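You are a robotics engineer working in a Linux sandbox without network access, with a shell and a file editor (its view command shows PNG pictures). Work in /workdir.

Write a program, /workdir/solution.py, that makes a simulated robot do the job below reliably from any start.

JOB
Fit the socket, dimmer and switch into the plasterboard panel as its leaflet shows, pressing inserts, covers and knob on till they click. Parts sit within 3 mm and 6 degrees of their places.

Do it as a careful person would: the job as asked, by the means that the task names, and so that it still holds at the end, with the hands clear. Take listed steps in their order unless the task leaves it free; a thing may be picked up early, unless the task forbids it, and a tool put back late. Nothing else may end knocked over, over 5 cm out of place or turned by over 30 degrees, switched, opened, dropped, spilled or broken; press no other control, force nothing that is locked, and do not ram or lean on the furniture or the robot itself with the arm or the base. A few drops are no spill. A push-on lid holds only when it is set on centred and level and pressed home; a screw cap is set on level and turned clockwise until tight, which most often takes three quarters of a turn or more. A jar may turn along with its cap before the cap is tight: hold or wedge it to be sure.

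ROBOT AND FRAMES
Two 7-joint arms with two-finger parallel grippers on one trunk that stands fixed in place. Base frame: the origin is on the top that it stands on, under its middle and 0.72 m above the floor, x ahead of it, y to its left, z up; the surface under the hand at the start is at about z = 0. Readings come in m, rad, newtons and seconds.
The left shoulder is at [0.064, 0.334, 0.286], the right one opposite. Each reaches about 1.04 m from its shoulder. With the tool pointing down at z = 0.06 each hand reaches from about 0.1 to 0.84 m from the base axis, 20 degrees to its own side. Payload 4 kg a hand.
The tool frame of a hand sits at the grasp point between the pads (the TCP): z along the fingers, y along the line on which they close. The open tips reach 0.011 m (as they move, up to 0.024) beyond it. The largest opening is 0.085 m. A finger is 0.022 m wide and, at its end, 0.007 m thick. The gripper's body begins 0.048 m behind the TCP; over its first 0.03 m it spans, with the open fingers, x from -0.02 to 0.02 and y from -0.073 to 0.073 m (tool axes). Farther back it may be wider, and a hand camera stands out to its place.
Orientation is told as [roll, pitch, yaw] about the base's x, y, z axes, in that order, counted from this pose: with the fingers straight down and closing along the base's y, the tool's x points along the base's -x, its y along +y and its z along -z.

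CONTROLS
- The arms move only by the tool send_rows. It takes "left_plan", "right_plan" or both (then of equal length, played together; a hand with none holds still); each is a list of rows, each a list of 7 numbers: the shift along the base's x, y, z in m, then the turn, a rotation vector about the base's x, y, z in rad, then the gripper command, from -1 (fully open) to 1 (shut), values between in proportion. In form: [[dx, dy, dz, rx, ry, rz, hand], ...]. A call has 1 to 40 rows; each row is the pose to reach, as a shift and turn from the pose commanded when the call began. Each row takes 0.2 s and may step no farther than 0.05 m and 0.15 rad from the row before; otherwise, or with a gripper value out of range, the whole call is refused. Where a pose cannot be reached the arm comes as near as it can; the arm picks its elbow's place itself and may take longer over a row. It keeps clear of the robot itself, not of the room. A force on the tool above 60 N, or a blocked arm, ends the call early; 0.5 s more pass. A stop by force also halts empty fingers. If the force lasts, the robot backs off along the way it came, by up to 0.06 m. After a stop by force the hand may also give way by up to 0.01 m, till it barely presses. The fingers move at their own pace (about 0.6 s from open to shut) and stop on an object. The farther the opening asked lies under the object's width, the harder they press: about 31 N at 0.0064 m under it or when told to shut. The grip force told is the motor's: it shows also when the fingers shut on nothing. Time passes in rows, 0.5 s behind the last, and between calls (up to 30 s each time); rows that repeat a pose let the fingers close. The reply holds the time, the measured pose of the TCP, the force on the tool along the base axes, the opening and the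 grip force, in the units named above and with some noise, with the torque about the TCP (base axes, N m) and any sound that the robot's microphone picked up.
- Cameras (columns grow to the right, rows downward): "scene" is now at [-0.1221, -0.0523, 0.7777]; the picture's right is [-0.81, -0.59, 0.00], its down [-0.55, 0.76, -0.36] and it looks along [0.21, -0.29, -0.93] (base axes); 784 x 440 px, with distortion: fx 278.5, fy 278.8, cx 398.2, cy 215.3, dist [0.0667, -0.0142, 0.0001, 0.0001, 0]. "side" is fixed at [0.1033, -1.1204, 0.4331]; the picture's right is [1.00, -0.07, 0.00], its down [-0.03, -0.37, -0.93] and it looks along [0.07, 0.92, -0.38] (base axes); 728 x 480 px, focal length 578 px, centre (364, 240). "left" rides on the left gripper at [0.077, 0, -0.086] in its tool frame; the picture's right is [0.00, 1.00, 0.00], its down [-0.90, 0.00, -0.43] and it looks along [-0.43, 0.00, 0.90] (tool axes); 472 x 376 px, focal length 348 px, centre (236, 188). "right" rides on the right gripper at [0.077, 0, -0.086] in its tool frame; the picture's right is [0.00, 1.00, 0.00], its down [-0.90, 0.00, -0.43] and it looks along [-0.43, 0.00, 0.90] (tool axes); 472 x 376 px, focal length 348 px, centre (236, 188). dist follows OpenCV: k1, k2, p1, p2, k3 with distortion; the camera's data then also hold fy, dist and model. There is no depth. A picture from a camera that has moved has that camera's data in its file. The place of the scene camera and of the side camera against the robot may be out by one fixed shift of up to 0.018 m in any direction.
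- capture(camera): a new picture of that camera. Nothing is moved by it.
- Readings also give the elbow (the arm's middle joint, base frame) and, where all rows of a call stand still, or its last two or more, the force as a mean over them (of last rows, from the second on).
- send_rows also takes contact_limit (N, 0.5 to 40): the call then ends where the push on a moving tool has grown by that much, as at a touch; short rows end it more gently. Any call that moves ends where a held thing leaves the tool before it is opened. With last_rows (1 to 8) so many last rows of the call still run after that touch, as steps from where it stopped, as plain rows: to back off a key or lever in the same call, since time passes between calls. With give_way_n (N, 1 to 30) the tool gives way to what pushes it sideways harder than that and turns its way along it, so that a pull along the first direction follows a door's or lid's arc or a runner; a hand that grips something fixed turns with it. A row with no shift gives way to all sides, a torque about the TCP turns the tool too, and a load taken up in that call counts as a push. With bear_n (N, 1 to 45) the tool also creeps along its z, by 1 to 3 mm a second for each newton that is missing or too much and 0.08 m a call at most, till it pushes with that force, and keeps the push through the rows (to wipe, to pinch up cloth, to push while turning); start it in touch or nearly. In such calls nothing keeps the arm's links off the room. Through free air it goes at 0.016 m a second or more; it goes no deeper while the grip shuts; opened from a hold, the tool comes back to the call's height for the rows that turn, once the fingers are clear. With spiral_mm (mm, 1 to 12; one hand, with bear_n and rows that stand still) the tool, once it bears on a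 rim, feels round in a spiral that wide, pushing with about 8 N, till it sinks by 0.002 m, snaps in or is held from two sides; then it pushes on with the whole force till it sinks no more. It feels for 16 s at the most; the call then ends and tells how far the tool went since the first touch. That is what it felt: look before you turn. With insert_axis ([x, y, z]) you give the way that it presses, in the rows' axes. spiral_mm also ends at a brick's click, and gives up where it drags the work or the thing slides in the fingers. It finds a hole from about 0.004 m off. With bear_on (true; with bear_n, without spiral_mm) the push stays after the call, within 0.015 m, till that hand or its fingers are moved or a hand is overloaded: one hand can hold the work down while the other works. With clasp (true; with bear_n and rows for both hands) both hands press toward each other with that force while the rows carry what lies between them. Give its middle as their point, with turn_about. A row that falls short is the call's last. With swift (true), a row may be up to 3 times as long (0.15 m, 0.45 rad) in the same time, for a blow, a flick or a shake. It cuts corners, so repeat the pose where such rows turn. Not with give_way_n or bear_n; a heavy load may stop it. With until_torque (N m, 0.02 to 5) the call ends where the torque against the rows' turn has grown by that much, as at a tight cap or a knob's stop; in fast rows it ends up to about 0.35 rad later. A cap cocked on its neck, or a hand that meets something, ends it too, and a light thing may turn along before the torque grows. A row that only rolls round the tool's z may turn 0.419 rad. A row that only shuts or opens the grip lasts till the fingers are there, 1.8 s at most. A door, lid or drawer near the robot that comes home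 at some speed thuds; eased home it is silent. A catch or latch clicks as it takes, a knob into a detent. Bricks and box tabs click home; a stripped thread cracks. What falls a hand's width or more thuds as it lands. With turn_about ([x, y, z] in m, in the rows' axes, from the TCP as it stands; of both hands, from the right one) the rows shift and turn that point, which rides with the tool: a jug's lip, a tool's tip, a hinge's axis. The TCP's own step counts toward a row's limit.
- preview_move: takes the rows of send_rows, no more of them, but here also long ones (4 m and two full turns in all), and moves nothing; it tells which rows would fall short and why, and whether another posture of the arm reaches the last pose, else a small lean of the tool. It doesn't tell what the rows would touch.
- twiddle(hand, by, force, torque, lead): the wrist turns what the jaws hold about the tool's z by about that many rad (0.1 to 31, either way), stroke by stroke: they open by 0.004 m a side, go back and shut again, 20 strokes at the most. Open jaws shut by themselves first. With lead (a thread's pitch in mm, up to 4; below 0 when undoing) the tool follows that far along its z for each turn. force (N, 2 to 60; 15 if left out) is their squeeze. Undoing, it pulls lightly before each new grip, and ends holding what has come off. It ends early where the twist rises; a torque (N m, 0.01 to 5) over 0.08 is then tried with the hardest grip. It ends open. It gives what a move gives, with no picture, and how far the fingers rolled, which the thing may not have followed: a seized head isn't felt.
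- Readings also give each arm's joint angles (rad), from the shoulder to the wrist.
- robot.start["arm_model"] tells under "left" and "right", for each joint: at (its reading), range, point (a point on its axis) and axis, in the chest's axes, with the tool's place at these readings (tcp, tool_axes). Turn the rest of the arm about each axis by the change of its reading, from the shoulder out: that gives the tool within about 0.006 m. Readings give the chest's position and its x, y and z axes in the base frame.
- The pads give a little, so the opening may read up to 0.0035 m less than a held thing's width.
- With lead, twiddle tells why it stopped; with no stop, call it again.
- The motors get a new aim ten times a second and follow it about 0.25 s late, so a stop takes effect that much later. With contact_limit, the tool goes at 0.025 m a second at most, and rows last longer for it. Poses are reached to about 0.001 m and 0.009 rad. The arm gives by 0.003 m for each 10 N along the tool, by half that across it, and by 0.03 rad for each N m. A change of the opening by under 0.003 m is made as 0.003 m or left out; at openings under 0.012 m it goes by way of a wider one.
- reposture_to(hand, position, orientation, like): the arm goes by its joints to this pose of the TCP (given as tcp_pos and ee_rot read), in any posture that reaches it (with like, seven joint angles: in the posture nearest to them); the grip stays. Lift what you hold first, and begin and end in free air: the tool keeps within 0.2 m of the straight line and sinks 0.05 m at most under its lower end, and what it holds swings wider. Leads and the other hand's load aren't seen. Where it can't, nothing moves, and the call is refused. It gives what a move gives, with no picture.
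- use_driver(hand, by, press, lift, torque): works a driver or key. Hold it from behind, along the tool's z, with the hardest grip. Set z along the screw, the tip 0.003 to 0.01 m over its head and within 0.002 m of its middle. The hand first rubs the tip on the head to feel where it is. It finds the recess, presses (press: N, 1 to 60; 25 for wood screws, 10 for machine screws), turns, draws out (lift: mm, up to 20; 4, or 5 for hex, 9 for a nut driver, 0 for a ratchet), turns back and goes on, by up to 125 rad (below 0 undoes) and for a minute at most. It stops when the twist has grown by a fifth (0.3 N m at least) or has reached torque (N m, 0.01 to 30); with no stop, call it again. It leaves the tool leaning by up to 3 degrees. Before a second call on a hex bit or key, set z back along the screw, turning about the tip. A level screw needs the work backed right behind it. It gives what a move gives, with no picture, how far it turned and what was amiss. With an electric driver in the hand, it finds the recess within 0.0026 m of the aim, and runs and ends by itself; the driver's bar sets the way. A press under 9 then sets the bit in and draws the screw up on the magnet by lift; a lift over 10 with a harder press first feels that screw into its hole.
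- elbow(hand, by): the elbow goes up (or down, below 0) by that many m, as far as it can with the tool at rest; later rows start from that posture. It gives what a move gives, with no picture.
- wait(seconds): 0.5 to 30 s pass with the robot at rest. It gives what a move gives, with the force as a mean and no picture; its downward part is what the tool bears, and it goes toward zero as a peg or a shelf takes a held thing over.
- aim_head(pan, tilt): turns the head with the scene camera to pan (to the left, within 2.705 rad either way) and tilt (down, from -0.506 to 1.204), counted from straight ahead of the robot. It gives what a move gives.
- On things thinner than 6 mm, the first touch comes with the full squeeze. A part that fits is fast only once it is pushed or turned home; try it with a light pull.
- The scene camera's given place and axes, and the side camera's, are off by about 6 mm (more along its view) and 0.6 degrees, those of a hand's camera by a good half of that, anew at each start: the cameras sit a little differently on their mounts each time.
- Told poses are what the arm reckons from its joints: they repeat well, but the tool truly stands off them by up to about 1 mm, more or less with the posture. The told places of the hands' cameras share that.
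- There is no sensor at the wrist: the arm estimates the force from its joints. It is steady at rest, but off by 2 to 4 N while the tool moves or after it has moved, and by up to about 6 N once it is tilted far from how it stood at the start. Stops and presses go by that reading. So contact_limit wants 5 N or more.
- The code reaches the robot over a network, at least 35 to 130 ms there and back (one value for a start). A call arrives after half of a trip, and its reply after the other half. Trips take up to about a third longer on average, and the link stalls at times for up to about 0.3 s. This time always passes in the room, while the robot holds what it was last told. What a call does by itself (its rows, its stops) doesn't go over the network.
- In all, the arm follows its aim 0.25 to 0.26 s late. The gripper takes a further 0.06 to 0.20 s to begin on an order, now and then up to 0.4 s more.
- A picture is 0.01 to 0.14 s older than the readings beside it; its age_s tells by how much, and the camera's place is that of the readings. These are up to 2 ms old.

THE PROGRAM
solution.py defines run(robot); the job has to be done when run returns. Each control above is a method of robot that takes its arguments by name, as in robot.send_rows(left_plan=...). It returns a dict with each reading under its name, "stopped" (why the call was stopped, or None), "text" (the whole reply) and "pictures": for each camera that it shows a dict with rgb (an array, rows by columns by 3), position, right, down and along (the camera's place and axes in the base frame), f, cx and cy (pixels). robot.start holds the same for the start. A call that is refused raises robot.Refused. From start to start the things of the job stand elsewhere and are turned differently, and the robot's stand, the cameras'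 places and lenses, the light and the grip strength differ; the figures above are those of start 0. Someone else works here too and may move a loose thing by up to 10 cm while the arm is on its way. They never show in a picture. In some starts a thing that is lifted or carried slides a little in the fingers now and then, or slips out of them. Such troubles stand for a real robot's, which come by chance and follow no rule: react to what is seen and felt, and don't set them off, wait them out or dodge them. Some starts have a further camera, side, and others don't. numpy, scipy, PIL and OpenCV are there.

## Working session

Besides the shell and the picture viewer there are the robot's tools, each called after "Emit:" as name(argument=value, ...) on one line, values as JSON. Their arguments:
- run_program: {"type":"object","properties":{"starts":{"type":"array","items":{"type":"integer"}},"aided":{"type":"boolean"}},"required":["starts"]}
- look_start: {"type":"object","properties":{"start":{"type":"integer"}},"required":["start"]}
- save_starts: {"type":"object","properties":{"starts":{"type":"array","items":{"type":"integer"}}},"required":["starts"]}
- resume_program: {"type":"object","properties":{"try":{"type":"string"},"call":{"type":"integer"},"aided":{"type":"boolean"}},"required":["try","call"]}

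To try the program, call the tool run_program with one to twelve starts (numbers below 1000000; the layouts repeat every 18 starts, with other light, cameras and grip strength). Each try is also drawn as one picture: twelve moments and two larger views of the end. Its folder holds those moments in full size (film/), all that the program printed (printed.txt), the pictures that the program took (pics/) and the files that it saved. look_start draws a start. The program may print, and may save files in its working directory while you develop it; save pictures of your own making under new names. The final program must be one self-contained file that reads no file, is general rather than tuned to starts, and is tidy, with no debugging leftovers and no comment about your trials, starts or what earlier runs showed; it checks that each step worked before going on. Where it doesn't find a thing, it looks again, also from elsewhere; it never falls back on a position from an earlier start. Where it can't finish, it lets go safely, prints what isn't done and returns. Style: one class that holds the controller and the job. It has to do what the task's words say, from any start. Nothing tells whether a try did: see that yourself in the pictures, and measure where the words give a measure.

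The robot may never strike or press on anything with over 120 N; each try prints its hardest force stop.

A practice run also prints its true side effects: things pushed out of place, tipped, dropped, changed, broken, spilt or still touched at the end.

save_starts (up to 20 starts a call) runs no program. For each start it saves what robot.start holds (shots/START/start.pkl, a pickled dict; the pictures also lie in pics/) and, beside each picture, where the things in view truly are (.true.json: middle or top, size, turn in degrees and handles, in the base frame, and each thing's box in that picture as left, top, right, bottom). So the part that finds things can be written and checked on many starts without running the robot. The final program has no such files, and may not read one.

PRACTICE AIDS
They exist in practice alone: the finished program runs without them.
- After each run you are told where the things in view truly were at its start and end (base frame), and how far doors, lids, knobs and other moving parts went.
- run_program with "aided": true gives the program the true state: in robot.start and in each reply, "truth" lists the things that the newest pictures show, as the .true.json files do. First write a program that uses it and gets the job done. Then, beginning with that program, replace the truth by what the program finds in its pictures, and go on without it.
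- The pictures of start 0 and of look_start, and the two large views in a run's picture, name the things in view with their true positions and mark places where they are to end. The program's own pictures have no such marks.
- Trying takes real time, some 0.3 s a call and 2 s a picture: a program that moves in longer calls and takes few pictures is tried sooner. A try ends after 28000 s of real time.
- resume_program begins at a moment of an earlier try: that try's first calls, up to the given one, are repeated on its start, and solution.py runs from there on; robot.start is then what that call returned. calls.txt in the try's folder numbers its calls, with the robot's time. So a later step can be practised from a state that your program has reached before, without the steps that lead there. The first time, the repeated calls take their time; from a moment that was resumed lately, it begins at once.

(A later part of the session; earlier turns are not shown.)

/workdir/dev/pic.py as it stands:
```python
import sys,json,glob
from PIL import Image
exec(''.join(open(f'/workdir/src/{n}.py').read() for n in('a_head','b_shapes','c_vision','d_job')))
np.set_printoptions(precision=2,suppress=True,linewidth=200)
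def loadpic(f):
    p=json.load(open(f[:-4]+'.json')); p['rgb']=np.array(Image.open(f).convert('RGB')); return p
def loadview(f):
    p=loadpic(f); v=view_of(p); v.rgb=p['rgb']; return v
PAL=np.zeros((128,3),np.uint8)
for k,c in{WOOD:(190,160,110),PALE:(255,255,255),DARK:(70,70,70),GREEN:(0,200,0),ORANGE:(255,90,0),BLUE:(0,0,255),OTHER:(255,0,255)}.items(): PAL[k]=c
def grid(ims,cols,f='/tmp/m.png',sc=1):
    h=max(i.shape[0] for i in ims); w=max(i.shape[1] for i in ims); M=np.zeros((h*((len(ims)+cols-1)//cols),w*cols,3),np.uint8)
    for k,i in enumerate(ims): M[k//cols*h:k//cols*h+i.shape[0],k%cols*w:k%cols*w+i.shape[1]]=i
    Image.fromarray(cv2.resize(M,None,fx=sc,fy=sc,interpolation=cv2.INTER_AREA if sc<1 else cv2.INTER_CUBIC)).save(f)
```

Emit:
run_program(starts=[183,184,185,186,187,188,189,190,191,192,193,194])

```text
start 183: the program ran to its end; ended at 652 s after 418 calls; force stops 0; side effects: none; picture: runs/062_start183/film.png
truly, at the start (base frame, m): wall box middle [0.142, -0.03, 0.024], turned -87.0 degrees; wall box middle [0.25, -0.056, 0.024], turned -80.0 degrees; wall box middle [0.429, -0.077, 0.024], turned -74.0 degrees; triple frame middle [0.416, -0.281, 0.006], turned -96.0 degrees; socket insert middle [0.433, -0.464, 0.02], turned -91.0 degrees; dimmer insert middle [0.217, -0.481, 0.028], turned -65.0 degrees; switch insert middle [0.331, -0.526, 0.02], turned -79.0 degrees; socket cover middle [0.197, 0.076, 0.007], turned -96.0 degrees; dimmer cover middle [0.138, -0.598, 0.007], turned -91.0 degrees; switch rocker middle [0.314, 0.064, 0.007], turned -118.0 degrees; dimmer knob middle [0.416, -0.568, 0.008], turned -115.0 degrees; wing nut middle [0.43, 0.17, 0.012], turned -120.0 degrees; worn stator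 middle [0.34, 0.155, 0.05], turned -90.0 degrees; panel leaflet middle [0.624, -0.385, 0.133], turned -93.0 degrees; wing nut middle [0.43, 0.245, 0.012], turned -70.0 degrees; pump leaflet middle [0.649, 0.335, 0.133], turned -90.0 degrees
truly, at the end (base frame, m): wall box middle [0.26, -0.351, 0.034], turned -90.0 degrees; wall box middle [0.26, -0.209, 0.034], turned -91.0 degrees; triple frame middle [0.26, -0.28, 0.062], turned -90.0 degrees; socket insert middle [0.26, -0.209, 0.05], turned -91.0 degrees; dimmer insert middle [0.26, -0.28, 0.057], turned -90.0 degrees; switch insert middle [0.26, -0.351, 0.05], turned -90.0 degrees; socket cover middle [0.26, -0.209, 0.066], turned -91.0 degrees; dimmer cover middle [0.26, -0.28, 0.066], turned -90.0 degrees; switch rocker middle [0.26, -0.351, 0.066], turned -90.0 degrees; dimmer knob middle [0.26, -0.28, 0.082], turned -48.0 degrees; scrap tray middle [0.275, 0.545, 0.018], turned -90.0 degrees; outlet flange middle [0.405, 0.375, 0.027], turned -87.0 degrees; panel leaflet middle [0.624, -0.385, 0.133], turned -93.0 degrees; pump leaflet middle [0.649, 0.335, 0.133], turned -90.0 degrees; wing nut middle [0.43, 0.245, 0.012], turned -70.0 degrees

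start 184: the program ran to its end; ended at 710 s after 428 calls; force stops 0; side effects: none; picture: runs/062_start184/film.png
truly, at the start (base frame, m): wall box middle [0.224, -0.07, 0.024], turned -82.0 degrees; wall box middle [0.316, -0.04, 0.024], turned -94.0 degrees; wall box middle [0.422, 0.001, 0.024], turned -118.0 degrees; triple frame middle [0.398, -0.269, 0.006], turned -77.0 degrees; socket insert middle [0.411, -0.572, 0.02], turned -93.0 degrees; dimmer insert middle [0.205, -0.502, 0.028], turned -72.0 degrees; switch insert middle [0.314, -0.523, 0.02], turned -72.0 degrees; socket cover middle [0.228, 0.039, 0.007], turned -116.0 degrees; dimmer cover middle [0.151, -0.632, 0.007], turned -63.0 degrees; switch rocker middle [0.329, 0.063, 0.007], turned -83.0 degrees; dimmer knob middle [0.359, -0.651, 0.008], turned -68.0 degrees; worn stator middle [0.34, 0.155, 0.05], turned -90.0 degrees; new stator middle [0.24, 0.16, 0.05], turned -90.0 degrees; panel leaflet middle [0.609, -0.284, 0.133], turned -90.0 degrees; wing nut middle [0.43, 0.17, 0.012], turned -120.0 degrees
truly, at the end (base frame, m): wall box middle [0.26, -0.28, 0.034], turned -91.0 degrees; wall box middle [0.26, -0.209, 0.034], turned -92.0 degrees; wall box middle [0.26, -0.351, 0.034], turned -89.0 degrees; triple frame middle [0.26, -0.28, 0.062], turned -90.0 degrees; socket insert middle [0.26, -0.209, 0.05], turned -90.0 degrees; dimmer insert middle [0.26, -0.28, 0.057], turned -90.0 degrees; switch insert middle [0.26, -0.351, 0.05], turned -90.0 degrees; socket cover middle [0.26, -0.209, 0.066], turned -89.0 degrees; dimmer cover middle [0.26, -0.28, 0.066], turned -90.0 degrees; switch rocker middle [0.26, -0.351, 0.066], turned -90.0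 degrees; dimmer knob middle [0.26, -0.28, 0.082], turned -68.0 degrees; scrap tray middle [0.275, 0.545, 0.018], turned -90.0 degrees; outlet flange middle [0.405, 0.375, 0.027], turned -87.0 degrees; pump leaflet middle [0.649, 0.335, 0.133], turned -90.0 degrees; wing nut middle [0.43, 0.245, 0.012], turned -70.0 degrees; panel leaflet middle [0.609, -0.284, 0.133], turned -90.0 degrees
wall box: it was not between the fingers

start 185: the program ran to its end; ended at 697 s after 449 calls; force stops 0; side effects: none; picture: runs/062_start185/film.png
truly, at the start (base frame, m): wall box middle [0.137, -0.076, 0.024], turned -67.0 degrees; wall box middle [0.286, -0.037, 0.024], turned -103.0 degrees; wall box middle [0.475, -0.162, 0.024], turned -83.0 degrees; triple frame middle [0.372, -0.255, 0.006], turned -91.0 degrees; socket insert middle [0.443, -0.448, 0.02], turned -94.0 degrees; dimmer insert middle [0.2, -0.519, 0.028], turned -102.0 degrees; switch insert middle [0.316, -0.475, 0.02], turned -75.0 degrees; socket cover middle [0.156, 0.09, 0.007], turned -56.0 degrees; dimmer cover middle [0.245, -0.615, 0.007], turned -56.0 degrees; switch rocker middle [0.383, 0.005, 0.007], turned -95.0 degrees; dimmer knob middle [0.385, -0.595, 0.008], turned -96.0 degrees; panel leaflet middle [0.654, -0.256, 0.133], turned -87.0 degrees; worn stator middle [0.34, 0.155, 0.05], turned -90.0 degrees; wing nut middle [0.43, 0.17, 0.012], turned -120.0 degrees; new stator middle [0.24, 0.16, 0.05], turned -90.0 degrees; wing nut middle [0.43, 0.245, 0.012], turned -70.0 degrees
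truly, at the end (base frame, m): wall box middle [0.26, -0.28, 0.034], turned -88.0 degrees; wall box middle [0.26, -0.351, 0.034], turned -90.0 degrees; triple frame middle [0.26, -0.28, 0.062], turned -90.0 degrees; socket insert middle [0.26, -0.209, 0.05], turned -90.0 degrees; dimmer insert middle [0.26, -0.28, 0.057], turned -90.0 degrees; switch insert middle [0.26, -0.351, 0.05], turned -90.0 degrees; socket cover middle [0.26, -0.209, 0.066], turned -90.0 degrees; dimmer cover middle [0.26, -0.28, 0.066], turned -90.0 degrees; switch rocker middle [0.26, -0.351, 0.066], turned -90.0 degrees; dimmer knob middle [0.26, -0.28, 0.082], turned -94.0 degrees; scrap tray middle [0.275, 0.545, 0.018], turned -90.0 degrees; outlet flange middle [0.405, 0.375, 0.027], turned -87.0 degrees; pump leaflet middle [0.649, 0.335, 0.133], turned -90.0 degrees; wing nut middle [0.43, 0.245, 0.012], turned -70.0 degrees
socket insert: it is not home

start 186: the program ran to its end; ended at 598 s after 361 calls; force stops 0; side effects: none; picture: runs/062_start186/film.png
truly, at the start (base frame, m): wall box middle [0.102, -0.103, 0.024], turned -100.0 degrees; wall box middle [0.241, -0.052, 0.024], turned -104.0 degrees; wall box middle [0.465, -0.032, 0.024], turned -129.0 degrees; triple frame middle [0.425, -0.243, 0.006], turned -86.0 degrees; socket insert middle [0.404, -0.492, 0.02], turned -108.0 degrees; dimmer insert middle [0.127, -0.524, 0.028], turned -120.0 degrees; switch insert middle [0.283, -0.513, 0.02], turned -113.0 degrees; socket cover middle [0.118, 0.009, 0.007], turned -104.0 degrees; dimmer cover middle [0.293, -0.646, 0.007], turned -98.0 degrees; switch rocker middle [0.367, 0.049, 0.007], turned -80.0 degrees; dimmer knob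 middle [0.412, -0.617, 0.008], turned -86.0 degrees; worn stator middle [0.34, 0.155, 0.05], turned -90.0 degrees; panel leaflet middle [0.614, -0.32, 0.133], turned -96.0 degrees; wing nut middle [0.43, 0.17, 0.012], turned -120.0 degrees; new stator middle [0.24, 0.16, 0.05], turned -90.0 degrees
truly, at the end (base frame, m): wall box middle [0.261, -0.351, 0.034], turned -91.0 degrees; wall box middle [0.26, -0.209, 0.034], turned -89.0 degrees; wall box middle [0.26, -0.28, 0.034], turned -89.0 degrees; triple frame middle [0.26, -0.28, 0.062], turned -90.0 degrees; socket insert middle [0.26, -0.209, 0.05], turned -90.0 degrees; dimmer insert middle [0.26, -0.28, 0.057], turned -90.0 degrees; switch insert middle [0.26, -0.351, 0.05], turned -90.0 degrees; socket cover middle [0.26, -0.209, 0.066], turned -90.0 degrees; dimmer cover middle [0.26, -0.28, 0.066], turned -90.0 degrees; switch rocker middle [0.26, -0.351, 0.066], turned -90.0 degrees; dimmer knob middle [0.26, -0.28, 0.082], turned -41.0 degrees; scrap tray middle [0.275, 0.545, 0.018], turned -90.0 degrees; outlet flange middle [0.405, 0.375, 0.027], turned -87.0 degrees; panel leaflet middle [0.614, -0.32, 0.133], turned -96.0 degrees; pump leaflet middle [0.649, 0.335, 0.133], turned -90.0 degrees; wing nut middle [0.43, 0.245, 0.012], turned -70.0 degrees

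start 187: the program ran to its end; ended at 651 s after 413 calls; force stops 0; side effects: none; picture: runs/062_start187/film.png
truly, at the start (base frame, m): wall box middle [0.218, -0.06, 0.024], turned -80.0 degrees; wall box middle [0.329, -0.056, 0.024], turned -81.0 degrees; wall box middle [0.436, -0.042, 0.024], turned -116.0 degrees; triple frame middle [0.421, -0.286, 0.006], turned -86.0 degrees; socket insert middle [0.383, -0.48, 0.02], turned -88.0 degrees; dimmer insert middle [0.115, -0.528, 0.028], turned -59.0 degrees; switch insert middle [0.259, -0.483, 0.02], turned -81.0 degrees; socket cover middle [0.151, 0.04, 0.007], turned -116.0 degrees; dimmer cover middle [0.25, -0.601, 0.007], turned -63.0 degrees; switch rocker middle [0.317, 0.07, 0.007], turned -55.0 degrees; dimmer knob middle [0.335, -0.657, 0.008], turned -100.0 degrees; panel leaflet middle [0.606, -0.246, 0.133], turned -93.0 degrees; worn stator middle [0.34, 0.155, 0.05], turned -90.0 degrees; wing nut middle [0.43, 0.17, 0.012], turned -120.0 degrees; new stator middle [0.24, 0.16, 0.05], turned -90.0 degrees
truly, at the end (base frame, m): wall box middle [0.26, -0.209, 0.034], turned -90.0 degrees; wall box middle [0.26, -0.351, 0.034], turned -91.0 degrees; triple frame middle [0.26, -0.28, 0.062], turned -90.0 degrees; socket insert middle [0.26, -0.209, 0.05], turned -90.0 degrees; dimmer insert middle [0.26, -0.28, 0.057], turned -90.0 degrees; switch insert middle [0.26, -0.351, 0.05], turned -90.0 degrees; socket cover middle [0.26, -0.209, 0.066], turned -90.0 degrees; dimmer cover middle [0.26, -0.28, 0.066], turned -89.0 degrees; switch rocker middle [0.26, -0.351, 0.066], turned -90.0 degrees; dimmer knob middle [0.26, -0.28, 0.082], turned -168.0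 degrees; scrap tray middle [0.275, 0.545, 0.018], turned -90.0 degrees; outlet flange middle [0.405, 0.375, 0.027], turned -87.0 degrees; pump leaflet middle [0.649, 0.335, 0.133], turned -90.0 degrees; wing nut middle [0.43, 0.245, 0.012], turned -70.0 degrees

start 188: the program ran to its end; ended at 647 s after 395 calls; force stops 0; side effects: none; picture: runs/062_start188/film.png
truly, at the start (base frame, m): wall box middle [0.128, -0.122, 0.024], turned -89.0 degrees; wall box middle [0.335, -0.038, 0.024], turned -105.0 degrees; wall box middle [0.485, -0.095, 0.024], turned -90.0 degrees; triple frame middle [0.44, -0.271, 0.006], turned -126.0 degrees; socket insert middle [0.439, -0.564, 0.02], turned -83.0 degrees; dimmer insert middle [0.088, -0.439, 0.028], turned -72.0 degrees; switch insert middle [0.329, -0.493, 0.02], turned -111.0 degrees; socket cover middle [0.33, 0.066, 0.007], turned -120.0 degrees; dimmer cover middle [0.119, -0.633, 0.007], turned -70.0 degrees; switch rocker middle [0.241, -0.031, 0.007], turned -91.0 degrees; dimmer knob middle [0.359, -0.583, 0.008], turned -120.0 degrees; panel leaflet middle [0.658, -0.312, 0.133], turned -91.0 degrees; worn stator middle [0.34, 0.155, 0.05], turned -90.0 degrees; wing nut middle [0.43, 0.17, 0.012], turned -120.0 degrees; new stator middle [0.24, 0.16, 0.05], turned -90.0 degrees
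truly, at the end (base frame, m): wall box middle [0.259, -0.351, 0.034], turned -89.0 degrees; wall box middle [0.26, -0.28, 0.034], turned -88.0 degrees; wall box middle [0.26, -0.209, 0.034], turned -90.0 degrees; triple frame middle [0.26, -0.28, 0.062], turned -90.0 degrees; socket insert middle [0.26, -0.209, 0.05], turned -90.0 degrees; dimmer insert middle [0.26, -0.28, 0.057], turned -90.0 degrees; switch insert middle [0.26, -0.351, 0.05], turned -91.0 degrees; socket cover middle [0.26, -0.209, 0.066], turned -89.0 degrees; dimmer cover middle [0.26, -0.28, 0.066], turned -90.0 degrees; switch rocker middle [0.26, -0.351, 0.066], turned -91.0 degrees; dimmer knob middle [0.26, -0.28, 0.082], turned -75.0 degrees; scrap tray middle [0.275, 0.545, 0.018], turned -90.0 degrees; outlet flange middle [0.405, 0.375, 0.027], turned -87.0 degrees; pump leaflet middle [0.649, 0.335, 0.133], turned -90.0 degrees; wing nut middle [0.43, 0.245, 0.012], turned -70.0 degrees; panel leaflet middle [0.658, -0.312, 0.133], turned -91.0 degrees

start 189: the program ran to its end; ended at 1010 s after 537 calls; force stops 0; side effects: none; picture: runs/062_start189/film.png
truly, at the start (base frame, m): wall box middle [0.149, -0.064, 0.024], turned -121.0 degrees; wall box middle [0.277, -0.059, 0.024], turned -111.0 degrees; wall box middle [0.413, -0.004, 0.024], turned -113.0 degrees; triple frame middle [0.436, -0.275, 0.006], turned -106.0 degrees; socket insert middle [0.516, -0.481, 0.02], turned -106.0 degrees; dimmer insert middle [0.148, -0.511, 0.028], turned -119.0 degrees; switch insert middle [0.315, -0.532, 0.02], turned -101.0 degrees; socket cover middle [0.113, 0.061, 0.007], turned -119.0 degrees; dimmer cover middle [0.168, -0.633, 0.007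], turned -102.0 degrees; switch rocker middle [0.31, 0.039, 0.007], turned -98.0 degrees; dimmer knob middle [0.371, -0.652, 0.008], turned -104.0 degrees; panel leaflet middle [0.629, -0.173, 0.133], turned -89.0 degrees; worn stator middle [0.34, 0.155, 0.05], turned -90.0 degrees; wing nut middle [0.43, 0.17, 0.012], turned -120.0 degrees; new stator middle [0.24, 0.16, 0.05], turned -90.0 degrees
truly, at the end (base frame, m): wall box middle [0.26, -0.28, 0.034], turned -91.0 degrees; wall box middle [0.26, -0.208, 0.034], turned -89.0 degrees; wall box middle [0.261, -0.351, 0.034], turned -89.0 degrees; triple frame middle [0.26, -0.28, 0.062], turned -90.0 degrees; socket insert middle [0.26, -0.209, 0.05], turned -90.0 degrees; dimmer insert middle [0.26, -0.28, 0.057], turned -90.0 degrees; switch insert middle [0.26, -0.351, 0.05], turned -90.0 degrees; socket cover middle [0.26, -0.209, 0.066], turned -90.0 degrees; dimmer cover middle [0.26, -0.28, 0.066], turned -90.0 degrees; switch rocker middle [0.26, -0.351, 0.066], turned -90.0 degrees; dimmer knob middle [0.26, -0.28, 0.082], turned -172.0 degrees; scrap tray middle [0.275, 0.545, 0.018], turned -90.0 degrees; outlet flange middle [0.405, 0.375, 0.027], turned -87.0 degrees; pump leaflet middle [0.649, 0.335, 0.133], turned -90.0 degrees; wing nut middle [0.43, 0.245, 0.012], turned -70.0 degrees
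dimmer insert: it slipped out of the fingers
switch insert: it slipped out of the fingers
switch insert: it slipped out of the fingers
switch rocker: it slipped out of the fingers

start 190: the program ran to its end; ended at 792 s after 468 calls; force stops 0; side effects: none; picture: runs/062_start190/film.png
truly, at the start (base frame, m): wall box middle [0.122, -0.024, 0.024], turned -74.0 degrees; wall box middle [0.247, -0.057, 0.024], turned -79.0 degrees; wall box middle [0.405, -0.066, 0.024], turned -58.0 degrees; triple frame middle [0.406, -0.356, 0.006], turned -81.0 degrees; socket insert middle [0.458, -0.546, 0.02], turned -100.0 degrees; dimmer insert middle [0.144, -0.468, 0.028], turned -67.0 degrees; switch insert middle [0.246, -0.526, 0.02], turned -94.0 degrees; socket cover middle [0.224, 0.072, 0.007], turned -108.0 degrees; dimmer cover middle [0.32, -0.649, 0.007], turned -95.0 degrees; switch rocker middle [0.361, 0.033, 0.007], turned -75.0 degrees; dimmer knob middle [0.366, -0.534, 0.008], turned -121.0 degrees; panel leaflet middle [0.596, -0.15, 0.133], turned -85.0 degrees; wing nut middle [0.43, 0.17, 0.012], turned -120.0 degrees; worn stator middle [0.34, 0.155, 0.05], turned -90.0 degrees; wing nut middle [0.43, 0.245, 0.012], turned -70.0 degrees; pump leaflet middle [0.649, 0.335, 0.133], turned -90.0 degrees
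truly, at the end (base frame, m): wall box middle [0.26, -0.209, 0.034], turned -90.0 degrees; wall box middle [0.26, -0.351, 0.034], turned -91.0 degrees; triple frame middle [0.26, -0.279, 0.062], turned -90.0 degrees; socket insert middle [0.26, -0.209, 0.05], turned -90.0 degrees; dimmer insert middle [0.26, -0.28, 0.057], turned -90.0 degrees; switch insert middle [0.26, -0.351, 0.05], turned -90.0 degrees; socket cover middle [0.26, -0.209, 0.066], turned -90.0 degrees; dimmer cover middle [0.26, -0.28, 0.066], turned -90.0 degrees; switch rocker middle [0.26, -0.351, 0.066], turned -90.0 degrees; dimmer knob middle [0.26, -0.28, 0.082], turned -54.0 degrees; scrap tray middle [0.275, 0.545, 0.018], turned -90.0 degrees; outlet flange middle [0.405, 0.375, 0.027], turned -87.0 degrees; pump leaflet middle [0.649, 0.335, 0.133], turned -90.0 degrees; wing nut middle [0.43, 0.245, 0.012], turned -70.0 degrees
wall box: it was not between the fingers

start 191: the program ran to its end; ended at 666 s after 407 calls; force stops 0; side effects: none; picture: runs/062_start191/film.png
truly, at the start (base frame, m): wall box middle [0.129, -0.036, 0.024], turned -91.0 degrees; wall box middle [0.235, -0.032, 0.024], turned -100.0 degrees; wall box middle [0.425, -0.04, 0.024], turned -87.0 degrees; triple frame middle [0.413, -0.228, 0.006], turned -77.0 degrees; socket insert middle [0.413, -0.478, 0.02], turned -76.0 degrees; dimmer insert middle [0.191, -0.481, 0.028], turned -100.0 degrees; switch insert middle [0.314, -0.525, 0.02], turned -86.0 degrees; socket cover middle [0.243, 0.083, 0.007], turned -112.0 degrees; dimmer cover middle [0.173, -0.626, 0.007], turned -113.0 degrees; switch rocker middle [0.361, 0.052, 0.007], turned -62.0 degrees; dimmer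 knob middle [0.438, -0.563, 0.008], turned -65.0 degrees; panel leaflet middle [0.621, -0.321, 0.133], turned -88.0 degrees; worn stator middle [0.34, 0.155, 0.05], turned -90.0 degrees; wing nut middle [0.43, 0.17, 0.012], turned -120.0 degrees; new stator middle [0.24, 0.16, 0.05], turned -90.0 degrees
truly, at the end (base frame, m): wall box middle [0.26, -0.351, 0.034], turned -89.0 degrees; wall box middle [0.26, -0.28, 0.034], turned -90.0 degrees; wall box middle [0.26, -0.208, 0.034], turned -90.0 degrees; triple frame middle [0.26, -0.28, 0.062], turned -90.0 degrees; socket insert middle [0.26, -0.209, 0.05], turned -91.0 degrees; dimmer insert middle [0.26, -0.28, 0.057], turned -90.0 degrees; switch insert middle [0.26, -0.351, 0.05], turned -90.0 degrees; socket cover middle [0.26, -0.209, 0.066], turned -90.0 degrees; dimmer cover middle [0.26, -0.28, 0.066], turned -90.0 degrees; switch rocker middle [0.26, -0.351, 0.066], turned -90.0 degrees; dimmer knob middle [0.26, -0.28, 0.082], turned -110.0 degrees; scrap tray middle [0.275, 0.545, 0.018], turned -90.0 degrees; outlet flange middle [0.405, 0.375, 0.027], turned -87.0 degrees; panel leaflet middle [0.621, -0.321, 0.133], turned -88.0 degrees; pump leaflet middle [0.649, 0.335, 0.133], turned -90.0 degrees; wing nut middle [0.43, 0.245, 0.012], turned -70.0 degrees

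start 192: the program ran to its end; ended at 736 s after 441 calls; force stops 0; side effects: none; picture: runs/062_start192/film.png
truly, at the start (base frame, m): wall box middle [0.143, -0.103, 0.024], turned -122.0 degrees; wall box middle [0.308, -0.041, 0.024], turned -112.0 degrees; wall box middle [0.431, -0.083, 0.024], turned -92.0 degrees; triple frame middle [0.406, -0.264, 0.006], turned -82.0 degrees; socket insert middle [0.43, -0.489, 0.02], turned -112.0 degrees; dimmer insert middle [0.143, -0.494, 0.028], turned -87.0 degrees; switch insert middle [0.301, -0.52, 0.02], turned -99.0 degrees; socket cover middle [0.144, 0.073, 0.007], turned -118.0 degrees; dimmer cover middle [0.134, -0.617, 0.007], turned -97.0 degrees; switch rocker middle [0.413, 0.039, 0.007], turned -83.0 degrees; dimmer knob middle [0.312, -0.652, 0.008], turned -84.0 degrees; worn stator middle [0.34, 0.155, 0.05], turned -90.0 degrees; wing nut middle [0.43, 0.17, 0.012], turned -120.0 degrees; panel leaflet middle [0.613, -0.261, 0.133], turned -95.0 degrees; new stator middle [0.24, 0.16, 0.05], turned -90.0 degrees; wing nut middle [0.43, 0.245, 0.012], turned -70.0 degrees
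truly, at the end (base frame, m): wall box middle [0.26, -0.279, 0.034], turned -89.0 degrees; wall box middle [0.26, -0.209, 0.034], turned -91.0 degrees; wall box middle [0.26, -0.351, 0.034], turned -91.0 degrees; triple frame middle [0.26, -0.28, 0.062], turned -90.0 degrees; socket insert middle [0.26, -0.209, 0.05], turned -90.0 degrees; dimmer insert middle [0.26, -0.28, 0.057], turned -89.0 degrees; switch insert middle [0.26, -0.351, 0.05], turned -90.0 degrees; socket cover middle [0.26, -0.209, 0.066], turned -90.0 degrees; dimmer cover middle [0.26, -0.28, 0.066], turned -90.0 degrees; switch rocker middle [0.26, -0.351, 0.066], turned -90.0 degrees; dimmer knob middle [0.26, -0.28, 0.082], turned -84.0 degrees; scrap tray middle [0.275, 0.545, 0.018], turned -90.0 degrees; outlet flange middle [0.405, 0.375, 0.027], turned -87.0 degrees; pump leaflet middle [0.649, 0.335, 0.133], turned -90.0 degrees; wing nut middle [0.43, 0.245, 0.012], turned -70.0 degrees; panel leaflet middle [0.613, -0.261, 0.133], turned -95.0 degrees
wall box: it was not between the fingers

start 193: the program ran to its end; ended at 724 s after 424 calls; force stops 0; side effects: none; picture: runs/062_start193/film.png
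truly, at the start (base frame, m): wall box middle [0.174, -0.035, 0.024], turned -103.0 degrees; wall box middle [0.329, -0.036, 0.024], turned -92.0 degrees; wall box middle [0.452, -0.008, 0.024], turned -72.0 degrees; triple frame middle [0.375, -0.276, 0.006], turned -89.0 degrees; socket insert middle [0.407, -0.552, 0.02], turned -96.0 degrees; dimmer insert middle [0.151, -0.443, 0.028], turned -70.0 degrees; switch insert middle [0.258, -0.514, 0.02], turned -102.0 degrees; socket cover middle [0.189, 0.074, 0.007], turned -80.0 degrees; dimmer cover middle [0.143, -0.633, 0.007], turned -65.0 degrees; switch rocker middle [0.356, 0.069, 0.007], turned -61.0 degrees; dimmer knob middle [0.342, -0.63, 0.008], turned -82.0 degrees; panel leaflet middle [0.6, -0.317, 0.133], turned -95.0 degrees; wing nut middle [0.43, 0.17, 0.012], turned -120.0 degrees; worn stator middle [0.34, 0.155, 0.05], turned -90.0 degrees; wing nut middle [0.43, 0.245, 0.012], turned -70.0 degrees; new stator middle [0.24, 0.16, 0.05], turned -90.0 degrees
truly, at the end (base frame, m): wall box middle [0.26, -0.351, 0.034], turned -92.0 degrees; wall box middle [0.26, -0.279, 0.034], turned -90.0 degrees; wall box middle [0.26, -0.209, 0.034], turned -92.0 degrees; triple frame middle [0.26, -0.28, 0.062], turned -90.0 degrees; socket insert middle [0.26, -0.209, 0.05], turned -90.0 degrees; dimmer insert middle [0.26, -0.28, 0.057], turned -90.0 degrees; switch insert middle [0.26, -0.351, 0.05], turned -90.0 degrees; socket cover middle [0.26, -0.209, 0.066], turned -90.0 degrees; dimmer cover middle [0.26, -0.28, 0.066], turned -90.0 degrees; switch rocker middle [0.26, -0.351, 0.066], turned -90.0 degrees; dimmer knob middle [0.26, -0.28, 0.082], turned -37.0 degrees; scrap tray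 middle [0.275, 0.545, 0.018], turned -90.0 degrees; outlet flange middle [0.405, 0.375, 0.027], turned -87.0 degrees; panel leaflet middle [0.6, -0.317, 0.133], turned -95.0 degrees; pump leaflet middle [0.649, 0.335, 0.133], turned -90.0 degrees; wing nut middle [0.43, 0.245, 0.012], turned -70.0 degrees
socket insert: it was not between the fingers

start 194: the program ran to its end; ended at 843 s after 491 calls; force stops 0; side effects: none; picture: runs/062_start194/film.png
truly, at the start (base frame, m): wall box middle [0.122, -0.167, 0.024], turned -54.0 degrees; wall box middle [0.239, -0.073, 0.024], turned -101.0 degrees; wall box middle [0.407, -0.035, 0.024], turned -76.0 degrees; triple frame middle [0.383, -0.213, 0.006], turned -96.0 degrees; socket insert middle [0.484, -0.533, 0.02], turned -83.0 degrees; dimmer insert middle [0.123, -0.485, 0.028], turned -85.0 degrees; switch insert middle [0.325, -0.481, 0.02], turned -98.0 degrees; socket cover middle [0.1, -0.026, 0.007], turned -73.0 degrees; dimmer cover middle [0.182, -0.575, 0.007], turned -92.0 degrees; switch rocker middle [0.388, 0.067, 0.007], turned -118.0 degrees; dimmer knob middle [0.31, -0.605, 0.008], turned -115.0 degrees; worn stator middle [0.34, 0.155, 0.05], turned -90.0 degrees; panel leaflet middle [0.595, -0.217, 0.133], turned -94.0 degrees; wing nut middle [0.43, 0.17, 0.012], turned -120.0 degrees; new stator middle [0.24, 0.16, 0.05], turned -90.0 degrees; wing nut middle [0.43, 0.245, 0.012], turned -70.0 degrees
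truly, at the end (base frame, m): wall box middle [0.26, -0.28, 0.034], turned -89.0 degrees; wall box middle [0.26, -0.209, 0.034], turned -90.0 degrees; triple frame middle [0.26, -0.28, 0.062], turned -90.0 degrees; socket insert middle [0.26, -0.209, 0.05], turned -90.0 degrees; dimmer insert middle [0.26, -0.28, 0.057], turned -90.0 degrees; switch insert middle [0.26, -0.351, 0.05], turned -90.0 degrees; socket cover middle [0.26, -0.209, 0.066], turned -90.0 degrees; dimmer cover middle [0.26, -0.28, 0.066], turned -89.0 degrees; switch rocker middle [0.26, -0.351, 0.066], turned -90.0 degrees; dimmer knob middle [0.26, -0.28, 0.082], turned -51.0 degrees; scrap tray middle [0.275, 0.545, 0.018], turned -90.0 degrees; outlet flange middle [0.405, 0.375, 0.027], turned -87.0 degrees; pump leaflet middle [0.649, 0.335, 0.133], turned -90.0 degrees; wing nut middle [0.43, 0.245, 0.012], turned -70.0 degrees
dimmer insert: it slipped out of the fingers
knob: it slipped out of the fingers
```

```bash
cd /workdir && ls runs | grep -E "start48$"; cat dev/pics.py; cat dev/expo.py; d=$(ls -d runs/*_start48 | tail -1); ls $d; ls $d/pics | head -40; cat $d/printed.txt
```

```text
038_start48
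043_start48
import sys
exec(open('/workdir/dev/pic.py').read())
def nth(run,n):
    return sorted(glob.glob(f'/workdir/runs/{run}/pics/*_right.png')+glob.glob(f'/workdir/runs/{run}/pics/*_left.png')+glob.glob(f'/workdir/runs/{run}/pics/*_scene.png'),key=lambda f:int(f.split('/')[-1].split('_')[0]))
def bycall(run,call):
    import re
    caps=[int(l.split()[0]) for l in open(f'/workdir/runs/{run}/calls.txt') if 'capture' in l]
    fs=[f for f in nth(run,0) if not f.split('/')[-1].startswith('000')]
    k=min(range(len(caps)),key=lambda i:abs(caps[i]-call))
    return fs[k]
if __name__=='__main__':
    ims=[]
    for a in sys.argv[1:]:
        run,calls=a.split(':')
        for c in calls.split(','):
            f=bycall(run,int(c)); print(f); ims.append(np.array(Image.open(f).convert('RGB')))
    grid(ims,3)
exec(open('/workdir/dev/pic.py').read())
import os
for s in sorted(map(int,os.listdir('shots'))):
    if s<int(sys.argv[1]): continue
    out=[];flag=False
    for c in ('right','left','scene'):
        i=np.array(Image.open(f'shots/{s}/pics/000_{c}.png').convert('RGB'))
        sat=(i>=253).any(2).mean(); med=np.median(i.mean(2))
        out.append(f'{med:.0f}/{sat:.2f}')
        flag|= sat>0.06 or med<70
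    if flag or len(sys.argv)>2: print(s,*out,'***'*int(flag),end=' | ')
calls.txt
film
film.png
log.txt
map_left.png
map_right.png
pics
printed.txt
solution.py
state.pkl
000_left.json
000_left.png
000_right.json
000_right.png
000_scene.json
000_scene.png
000_side.json
000_side.png
005_scene.json
005_scene.png
008_right.json
008_right.png
012_right.json
012_right.png
015_right.json
015_right.png
019_right.json
019_right.png
022_right.json
022_right.png
028_left.json
028_left.png
031_left.json
031_left.png
035_left.json
035_left.png
038_left.json
038_left.png
051_left.json
051_left.png
055_left.json
055_left.png
058_left.json
058_left.png
062_left.json
062_left.png
065_left.json
065_left.png
070_left.json
070_left.png
socket insert: it is out of reach
socket insert: it is out of reach
socket insert: it is out of reach
socket insert: it is out of reach
socket insert: it is out of reach
socket insert: it is out of reach
socket insert: it is out of reach
socket insert: it is out of reach
socket insert: it is out of reach
socket insert: it is out of reach
socket insert: it is out of reach
socket insert: it is out of reach
socket insert: it is out of reach
socket insert: it is out of reach
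socket insert: it is out of reach
socket insert: it is out of reach
socket insert: it is out of reach
socket insert: it is out of reach
socket insert: it is out of reach
socket insert: it is out of reach
socket insert: given up
Not fitted: socket insert, dimmer insert, switch insert, frame, socket cover, dimmer cover, switch rocker, knob
```

```bash
cd /workdir && cat src/b_shapes.py; cat dev/tail.py
```

```text
# The things of the job

def shape(solids, edges, spots, period, **handling):
    """A kind of thing, with its origin in the middle of its underside and its x along the panel.

    solids   convex prisms: (outline, bottom, top)
    edges    what a fit follows
    spots    (points, colours, least share of them); the first hold however it is turned
    period   the turn after which its outline is the same, 0 if it is round
    chamfer  how far beside the edges they may show
    marks    edges that tell its turn where its outline does not, and the turns to try
    window   the diameter of the opening in its top through which the marks show
    under    more edges, for when it has fallen over
    alike    the turns, short of half a circle, after which its body is the same
    lying    its tilt about its x when it lies on its side
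    grips    the ways in which the jaws can hold it
    tilters  grips from above and below, along its x, by which it is set on its feet
    regrips  grips so high up that it can go all the way home in the jaws
    home     its height on the panel
    entry    the height above home at which it may first touch,
    mouth    at which it has to be in line,
    inside   and below which it is in
    floor    the height of what lies under the fingertips there
    guide    the part that it is lined up with, if not the whole panel
    repeat   the turn after which it fits its place again, 0 if any turn will do
    play     how far it may end turned
    clicks   whether it clicks home
    spins    whether it can turn in the fingers on its way in
    """
    defaults = {"chamfer": 0.0, "marks": None, "window": 0.1, "under": np.empty((0, 6)),
                "alike": SQUARE[:2] if period else ROUND[:8], "lying": np.pi / 2, "regrips": (),
                "guide": None, "repeat": period, "play": 0.06, "clicks": True, "spins": False}
    return SimpleNamespace(solids=solids, edges=np.vstack(edges), spots=spots, period=period,
                           height=max(top for *_, top in solids), **{**defaults, **handling})


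def grips(width, height, turns, places=((0, 0),), seats=True, side=np.eye(4)):
    """Grips by the jaws' gap, the fingertips' place and their turn; not all suit the panel."""
    frames = [shifted(*place, height) @ side for place in places]
    return [SimpleNamespace(width=width, frame=frame, turn=turn, seats=seats)
            for frame in frames for turn in turns]


def tilters(width, from_above, from_below, places=((0, 0),)):
    return [*grips(width, from_above, SQUARE[1::2], places),
            *grips(width, from_below, SQUARE[1::2], places, side=DOWN)]


def thing(form, pose, merit=2.0, view=None, **more):
    """A shape at a pose, with the merit of its fit and the view that it was last measured in."""
    return SimpleNamespace(form=form, pose=pose, merit=merit, view=view, **more)


def insert(boss, top, details, spots, period, turns, extra=(), **handling):
    body, plate = rectangle(0.04), rectangle(0.070)
    return shape(
        [(rectangle(0.036), 0, 0.002), (body, 0.002, 0.02), (circle(0.054), 0.02, 0.028),
         (plate, 0.028, 0.0289), (boss, 0.0289, top), *extra],
        [rim(plate, 0.0289), rim(boss, top), rim(boss, 0.0293, 0.006), *details],
        [*spots, (dots(rectangle(0.063), 0.029), GREY, 0.7),
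         (dots(rectangle(0.077), 0.029), ANY - GREY, 0.5),
         (dots(rectangle(0.09), 0.015), WOOD, 0.3)],
        period, grips=grips(0.044, 0.0305, turns), tilters=tilters(0.07, 0.016, 0.037), lying=1.04,
        under=np.vstack([rim(body, 0.002), rim(rectangle(0.036), 0)]),
        home=0.0297, entry=0.028, mouth=0.028, inside=0.025, floor=BOARD_TOP, play=0.019,
        **handling)


def cover(detail, spots, period, **handling):
    face = rectangle(0.0549)
    return shape(
        [(face, 0, 0.014)], [rim(face, 0.014), rim(face, 0, 0.009), detail],
        [(ring(0.046, 0.014), PALE, 0.8), *spots, (dots(rectangle(0.049), 0.014), PALE, 0.8),
         (dots(rectangle(0.061), 0.014), ANY - PALE, 0.5),
         (dots(rectangle(0.075), 0.007), WOOD, 0.3)],
        period, grips=grips(0.055, 0.006, SQUARE), regrips=grips(0.055, 0.0103, SQUARE),
        tilters=tilters(0.055, 0.006, 0.011),
        under=np.vstack([rim(face, 0, 0.005), rim(rectangle(0.045), 0)]),
        home=0.059, mouth=0.009, inside=0.006, floor=0.068, guide="frame", **handling)


SQUARE = np.arange(4) * np.pi / 2
ROUND = np.arange(16) * np.pi / 8
GANGS = (-PITCH, 0.0, PITCH)
BOARD = rectangle(0.300, 0.140)
LABEL_Y = -0.0562
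PIN_HOLES = np.vstack([rim(circle(0.005, x, corners=12), 0.03) for x in (-0.0095, 0.0095)])
KNOCK_OUTS = np.vstack([rim(circle(0.015, *middle, corners=16), 0.003)
                        for middle in rectangle(0.026)])
SWITCH_STRIPE = rim(rectangle(0.0304, 0.0122), 0.0405, 0.002)
ROCKER_STRIPE = rim(rectangle(0.021, 0.0038), 0.0143, 0.0015)

PANEL = shape(
    [(BOARD, 0, BOARD_TOP), (rectangle(0.34, 0.14), 0, 0.012)],
    [rim(BOARD, BOARD_TOP, 0.005), *(rim(circle(0.068, x), BOARD_TOP) for x in GANGS),
     *(rim(rectangle(0.060, 0.0153, x, LABEL_Y), BOARD_TOP, 0.004) for x in GANGS)],
    [(ring(0.12, BOARD_TOP, 16), GREEN, 0.25),
     (np.vstack([ring(0.056, BOARD_TOP, x=x) for x in GANGS]), ANY - GREEN, 0.7),
     (dots(rectangle(0.284, 0.084, y=0.001), BOARD_TOP, 0.03), GREEN, 0.7),
     (dots(rectangle(0.28, 0.01, y=-LABEL_Y), BOARD_TOP, 0.04), GREEN, 0.7),
     (dots(rectangle(0.19, 0.008, y=LABEL_Y), BOARD_TOP, 0.02), ANY - GREEN, 0.4),
     (dots(rectangle(0.32, 0.16), BOARD_TOP, 0.04), ANY - GREEN, 0.7)], 2 * np.pi)

PLAIN_BOARD = SimpleNamespace(solids=[(rectangle(0.294, 0.134), BOARD_TOP, BOARD_TOP)])
HOLES_AND_LABELS = SimpleNamespace(solids=[
    (outline, BOARD_TOP, BOARD_TOP) for x in GANGS
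    for outline in (circle(0.072, x), rectangle(0.064, 0.019, x, LABEL_Y))])

SHAPES = {
    "wall box": shape(
        [(circle(0.0675), 0, 0.046), (circle(0.0705), 0.046, 0.047)],
        [rim(circle(0.0707, corners=48), 0.047), rim(circle(0.0619, corners=48), 0.047),
         rim(circle(0.068), 0.003, 0.009)],
        [(ring(0.05, 0.047, 12), ORANGE, 0.45), (ring(0.03, 0.047), ORANGE | OTHER, 0.7),
         (ring(0.058, 0.047, 16), ORANGE | OTHER, 0.7),
         (ring(0.061, 0.003, 16), ORANGE | OTHER, 0.5),
         (ring(0.082, 0.047, 16), ANY - ORANGE - OTHER, 0.35), (ring(0.1, 0.024, 16), WOOD, 0.3)],
        0, marks=(KNOCK_OUTS, np.arange(-30, 30) * np.pi / 120), window=0.056,
        under=rim(circle(0.0675, corners=48), 0.003),
        grips=grips(0.067, 0.035, ROUND), tilters=tilters(0.067, 0.035, 0.022),
        home=0.0103, entry=0.046, mouth=0.046, inside=0.043, floor=BOARD_TOP, repeat=np.pi / 2,
        clicks=False),
    "socket insert": insert(
        circle(0.0443, corners=32), 0.0401, [rim(circle(0.0382, corners=32), 0.0401)],
        [(np.vstack([ring(0.041, 0.04), ring(0.008, 0.04)]), GREY, 0.75)],
        np.pi, ROUND, marks=(PIN_HOLES, SQUARE[:2]), spins=True),
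    "dimmer insert": insert(
        rectangle(0.0441), 0.0383, [], [(ring(0.032, 0.038), BLUE, 0.7)],
        np.pi / 2, SQUARE, [(circle(0.006, corners=8), 0.038, 0.055)]),
    "switch insert": insert(
        rectangle(0.0441), 0.0384, [SWITCH_STRIPE],
        [(ring(0.005, 0.04, 4), ORANGE, 0.7), (dots(rectangle(0.024, 0.005), 0.04), ORANGE, 0.7),
         (dots(rectangle(0.036, 0.026), 0.04), GREY, 0.7)],
        np.pi, SQUARE, marks=(SWITCH_STRIPE, SQUARE[:2])),
    "frame": shape(
        [*((rectangle(0.223, 0.0122, y=y), 0, 0.012) for y in (-0.0344, 0.0344)),
         *((rectangle(0.0122, 0.081, x=x), 0, 0.012) for x in (-0.1054, 0.1054)),
         *((rectangle(0.0144, 0.081, x=x), 0, 0.012) for x in (-PITCH / 2, PITCH / 2))],
        [rim(rectangle(0.223, 0.081), 0.0119, 0.004),
         *(rim(rectangle(0.0566, x=x), 0.0119, 0.004) for x in GANGS)],
        [(ring(0.075, 0.012, 12), PALE, 0.5),
         (np.vstack([ring(0.04, 0.012, x=x) for x in GANGS]), ANY - PALE, 0.6),
         *((dots(rectangle(0.069, x=x), 0.012, 0.015), PALE, 0.72) for x in GANGS),
         (dots(rectangle(0.232, 0.09), 0.012, 0.03), ANY - PALE, 0.6)],
        np.pi, alike=[0.0], tilters=tilters(0.0144, 0.003, 0.009, [(-0.0355, 0), (0.0355, 0)]),
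        under=np.vstack([rim(rectangle(0.223, 0.081), 0), rim(rectangle(0.2147, 0.0727), 0)]),
        grips=[*grips(0.081, 0.003, SQUARE[::2], [(x, 0) for x in (0, -0.02, 0.02, -0.036, 0.036)]),
               *grips(0.0122, 0.003, SQUARE[::2], [(0, -0.0344), (0, 0.0344)], seats=False)],
        home=BOARD_TOP, entry=0.03, mouth=0.0027, inside=0.0007, floor=BOARD_TOP, clicks=False),
    "socket cover": cover(
        rim(circle(0.0384, corners=32), 0.0139), [(ring(0.026, 0.014), ANY - PALE, 0.7)],
        np.pi / 2, entry=0.012),
    "dimmer cover": cover(
        rim(circle(0.0088, corners=16), 0.014),
        [(ring(0.017, 0.014, 12), PALE, 0.9), (ring(0.003, 0.014, 4), ANY - PALE - ORANGE, 0.5)],
        np.pi / 2, entry=0.026),
    "switch rocker": cover(
        ROCKER_STRIPE,
        [(dots(rectangle(0.02, 0.014), 0.014, 0.02)[::2], PALE, 0.9),
         (dots(rectangle(0.018, 0.0005), 0.014, 0.005), ORANGE | WOOD | OTHER, 0.6)],
        np.pi, marks=(ROCKER_STRIPE, SQUARE[:2]), entry=0.012),
    "knob": shape(
        [(circle(0.035), 0, 0.015), (circle(0.0329), 0.015, 0.016)],
        [rim(circle(0.0332, corners=48), 0.016), rim(circle(0.036, corners=10), 0, 0.02)],
        [(np.vstack([ring(0.012, 0.016), ring(0.028, 0.016)]), GREY, 0.85),
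         (ring(0.04, 0.016, 16), ANY - PALE, 0.7), (ring(0.056, 0.008, 16), WOOD, 0.5)],
        0, chamfer=0.0005,
        under=np.vstack([rim(circle(0.0355, corners=48), 0), rim(circle(0.0063, corners=12), 0)]),
        grips=grips(0.035, 0.005, ROUND), tilters=tilters(0.035, 0.005, 0.012),
        home=0.0737, entry=0.011, mouth=0.011, inside=0.008, floor=0.073),
}

WALL_BOX = SHAPES["wall box"]
STEPS = (("wall box", 0), ("wall box", 1), ("wall box", 2),
         ("socket insert", 0), ("dimmer insert", 1), ("switch insert", 2), ("frame", 1),
         ("socket cover", 0), ("dimmer cover", 1), ("switch rocker", 2), ("knob", 1))




# ---- dev logging
import functools, time as _time, traceback, pickle
np.set_printoptions(precision=1, suppress=True, linewidth=220)
_log = open("log.txt", "w", buffering=1)
def L(*a): print(*a, file=_log)
def _mm(p): return f"{p[:3, 3] * 1000} {np.degrees(heading(p)):.1f}"
def _d(a, b):
    o = offset(a, b); return f"{o[:3]*1000} {np.round(o[3:]*1000)}"
def _name(form): return next((k for k, v in SHAPES.items() if v is form), "panel")
def _wrap(name, after=None, before=None):
    orig = getattr(Fitter, name)
    @functools.wraps(orig)
    def f(s, *a, **k):
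        pre = before(s, *a, **k) if before else None
        r = orig(s, *a, **k)
        if after: after(s, r, pre, *a, **k)
        return r
    setattr(Fitter, name, f)
_n = [0, 0]
def _call(s, r, pre, control, **k):
    _n[0] += 1
    if "camera" in k: _n[1] += 1
    opts = {x: y for x, y in k.items() if not x.endswith("_plan")}
    if r.get("stopped") or r.get("heard"):
        L(f"   #{_n[0]} t={r['time']:.0f}", opts, "z=%.1f tip=%.1f" % (s.tool()[2, 3] * 1000, 1000 * carried(s.tool(), np.array([[x, 0, fingertip(s.opening())] for x in (-0.011, 0.011)]))[:, 2].min()), "F", r.get(s.hand + "_ft_force"), "w", s.opening(), str(r.get("stopped")).split("): ")[-1][:40], r.get("heard") or "")
_wrap("call", _call)
def _follow(s, r, pre, poses, **k):
    if not r and not s.readings["stopped"]: L("   SHORT", _d(s.tool(), poses[-1]), np.round(s.polar(poses[-1]), 2).tolist(), s.readings[s.hand + "_joint angles"], "F", s.readings[s.hand + "_ft_force"], s.readings["text"][-200:].replace("\n", " | "))
_wrap("follow", _follow)
_wrap("travel", lambda s, r, pre, g: L(f"  travel #{_n[0]}", _mm(g), np.round(s.polar(g), 2).tolist(), "j", np.round(s.readings[s.hand + "_joint angles"], 1)))
_wrap("route", lambda s, r, pre, a, b: setattr(s, "_top", max(p[2, 3] for p in r)))
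_wrap("feasible", lambda s, r, pre, p: r or L("  infeasible", [np.round(s.polar(q), 2).tolist() for q in p], s.readings["text"].split("(", 1)[-1][:120].replace("\n", " ")))
_wrap("calibrate", lambda s, r, pre, v: L("calibrated", s.hand, len(v), _mm(s.panel), _d(np.eye(4), s.mount)))
def _survey(s, r, pre):
    L("loose", [(_name(p.form), *np.round(p.pose[:2, 3] * 1000).tolist()) for p in s.loose])
    pickle.dump(dict(hand=s.hand, shoulders=s.shoulders, panel=s.panel, mount=s.mount, skyline=s.skyline.astype(np.float16), aim=s.aim, loose=[(_name(p.form), p.pose) for p in s.loose]), open("state.pkl", "wb"))
    cv2.imwrite(f"map_{s.hand}.png", np.uint8(np.clip(s.obstacles(0.0) / 0.28, 0, 1) ** 0.6 * 255)[::-1, ::-1])
_wrap("survey", _survey)
_wrap("shove", lambda s, r, pre, p: L("  SHOVE", _mm(p.part.pose), "to", _mm(p.goal)))
_wrap("visit_box", lambda s, r, pre, p: L("  VISIT", _mm(p)))
_wrap("choose", lambda s, r, pre, *a: L("  plan", _name(r.part.form), _mm(r.part.pose), "cost %.2f" % r.cost, "turn %.0f lean %.2f" % (np.degrees(heading(r.hold.grasp)), r.hold.lean), "final" if r.final else ("RELAY", _mm(r.goal))))
_wrap("fit", lambda s, r, pre, *a: L("==", a, r, "t=%.0f" % s.readings["time"], f"#{_n[0]}"), lambda s, *a: L("== start", a))
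_wrap("measure", lambda s, r, pre, v, p: L("  measure", r, _d(pre, p.pose), "sup %.2f" % _last[0]), lambda s, v, p: p.pose)
_wrap("fit_held", lambda s, r, pre, v, sp: L("  held", "SLID" if sp is SLID else "", _d(s.tool() @ s.held.pose, s.tool() @ r.pose), "sup %.2f" % r.support, "top %.2f" % s._top))
_wrap("wiggle", lambda s, r, pre: L("  WIGGLE sank %.1f" % ((pre - s.tool()[2, 3]) * 1000), s.readings[s.hand + "_ft_force"]), lambda s: s.tool()[2, 3])
_wrap("drift", lambda s, r, pre, v, g, seat, o: L("  drift", len(g), _d(seat, r @ seat), "sup %.2f n %d" % tuple(_last[:2])))
_wrap("lower_in", lambda s, r, pre, seat: L("  lower_in", r, _d(seat, s.tool() @ s.held.pose)))
_wrap("examine", lambda s, r, pre, p: L("  inspect", r[1][:3] * 1000, np.round(r[1][3:] * 1000), "sup %.2f n %d" % tuple(_last[:2])))
_wrap("recover", None, lambda s: L("  RECOVER", f"#{_n[0]} pic {_n[1]}", "held" if s.held else "", "w", s.opening(), _mm(s.tool()), "sup %.2f" % _last[0], _said[-1:]))
_wrap("turn_round", lambda s, r, pre, a, t: L("  TURN %.1f" % np.degrees(t), "w", s.opening(), s.readings[s.hand + "_ft_force"], s.readings[s.hand + "_finger_force"]))
_said = []
_print = print
def print(*a, **k):
    if "file" not in k: _said.append(" ".join(map(str, a)))
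    _print(*a, **k)
_wrap("unwind", lambda s, r, pre: L("  UNWIND" if abs(s.joints() - PARKED)[1:].max() > 0.5 or pre[5] < 0 else "  unwind", pre, np.round(s.joints(), 1)), lambda s: np.round(s.joints(), 1))
def _study(s, r, pre, form, point, guesses):
    L("  SEARCH", _name(form), point * 1000, f"#{pre[0]}-{_n[0]}", [(_mm(p.pose), "tilt %.2f" % np.arccos(min(p.pose[2, 2], 1))) for p in s.loose if p.form is form and not any(p is q for q in pre[1])], "merits", sorted(_merits)[::-1][:4]); _merits.clear()
_wrap("study", _study, lambda s, *a: (_n[0], list(s.loose)))
_merits = []
_fit_views = fit_views
def fit_views(*a):
    r = _fit_views(*a); a[3] > 0.15 or _merits.append((round(r.merit), round(float(np.arccos(np.clip(r.pose[2, 2], -1, 1))), 1))); return r
_last = [0, 0, None]
_fit_edges = fit_edges
def fit_edges(*a, **k):
    r = _fit_edges(*a, **k)
    _last[:] = (r.support, len(r.points), r.pose) if r else (-1, 0, None)
    return r
```

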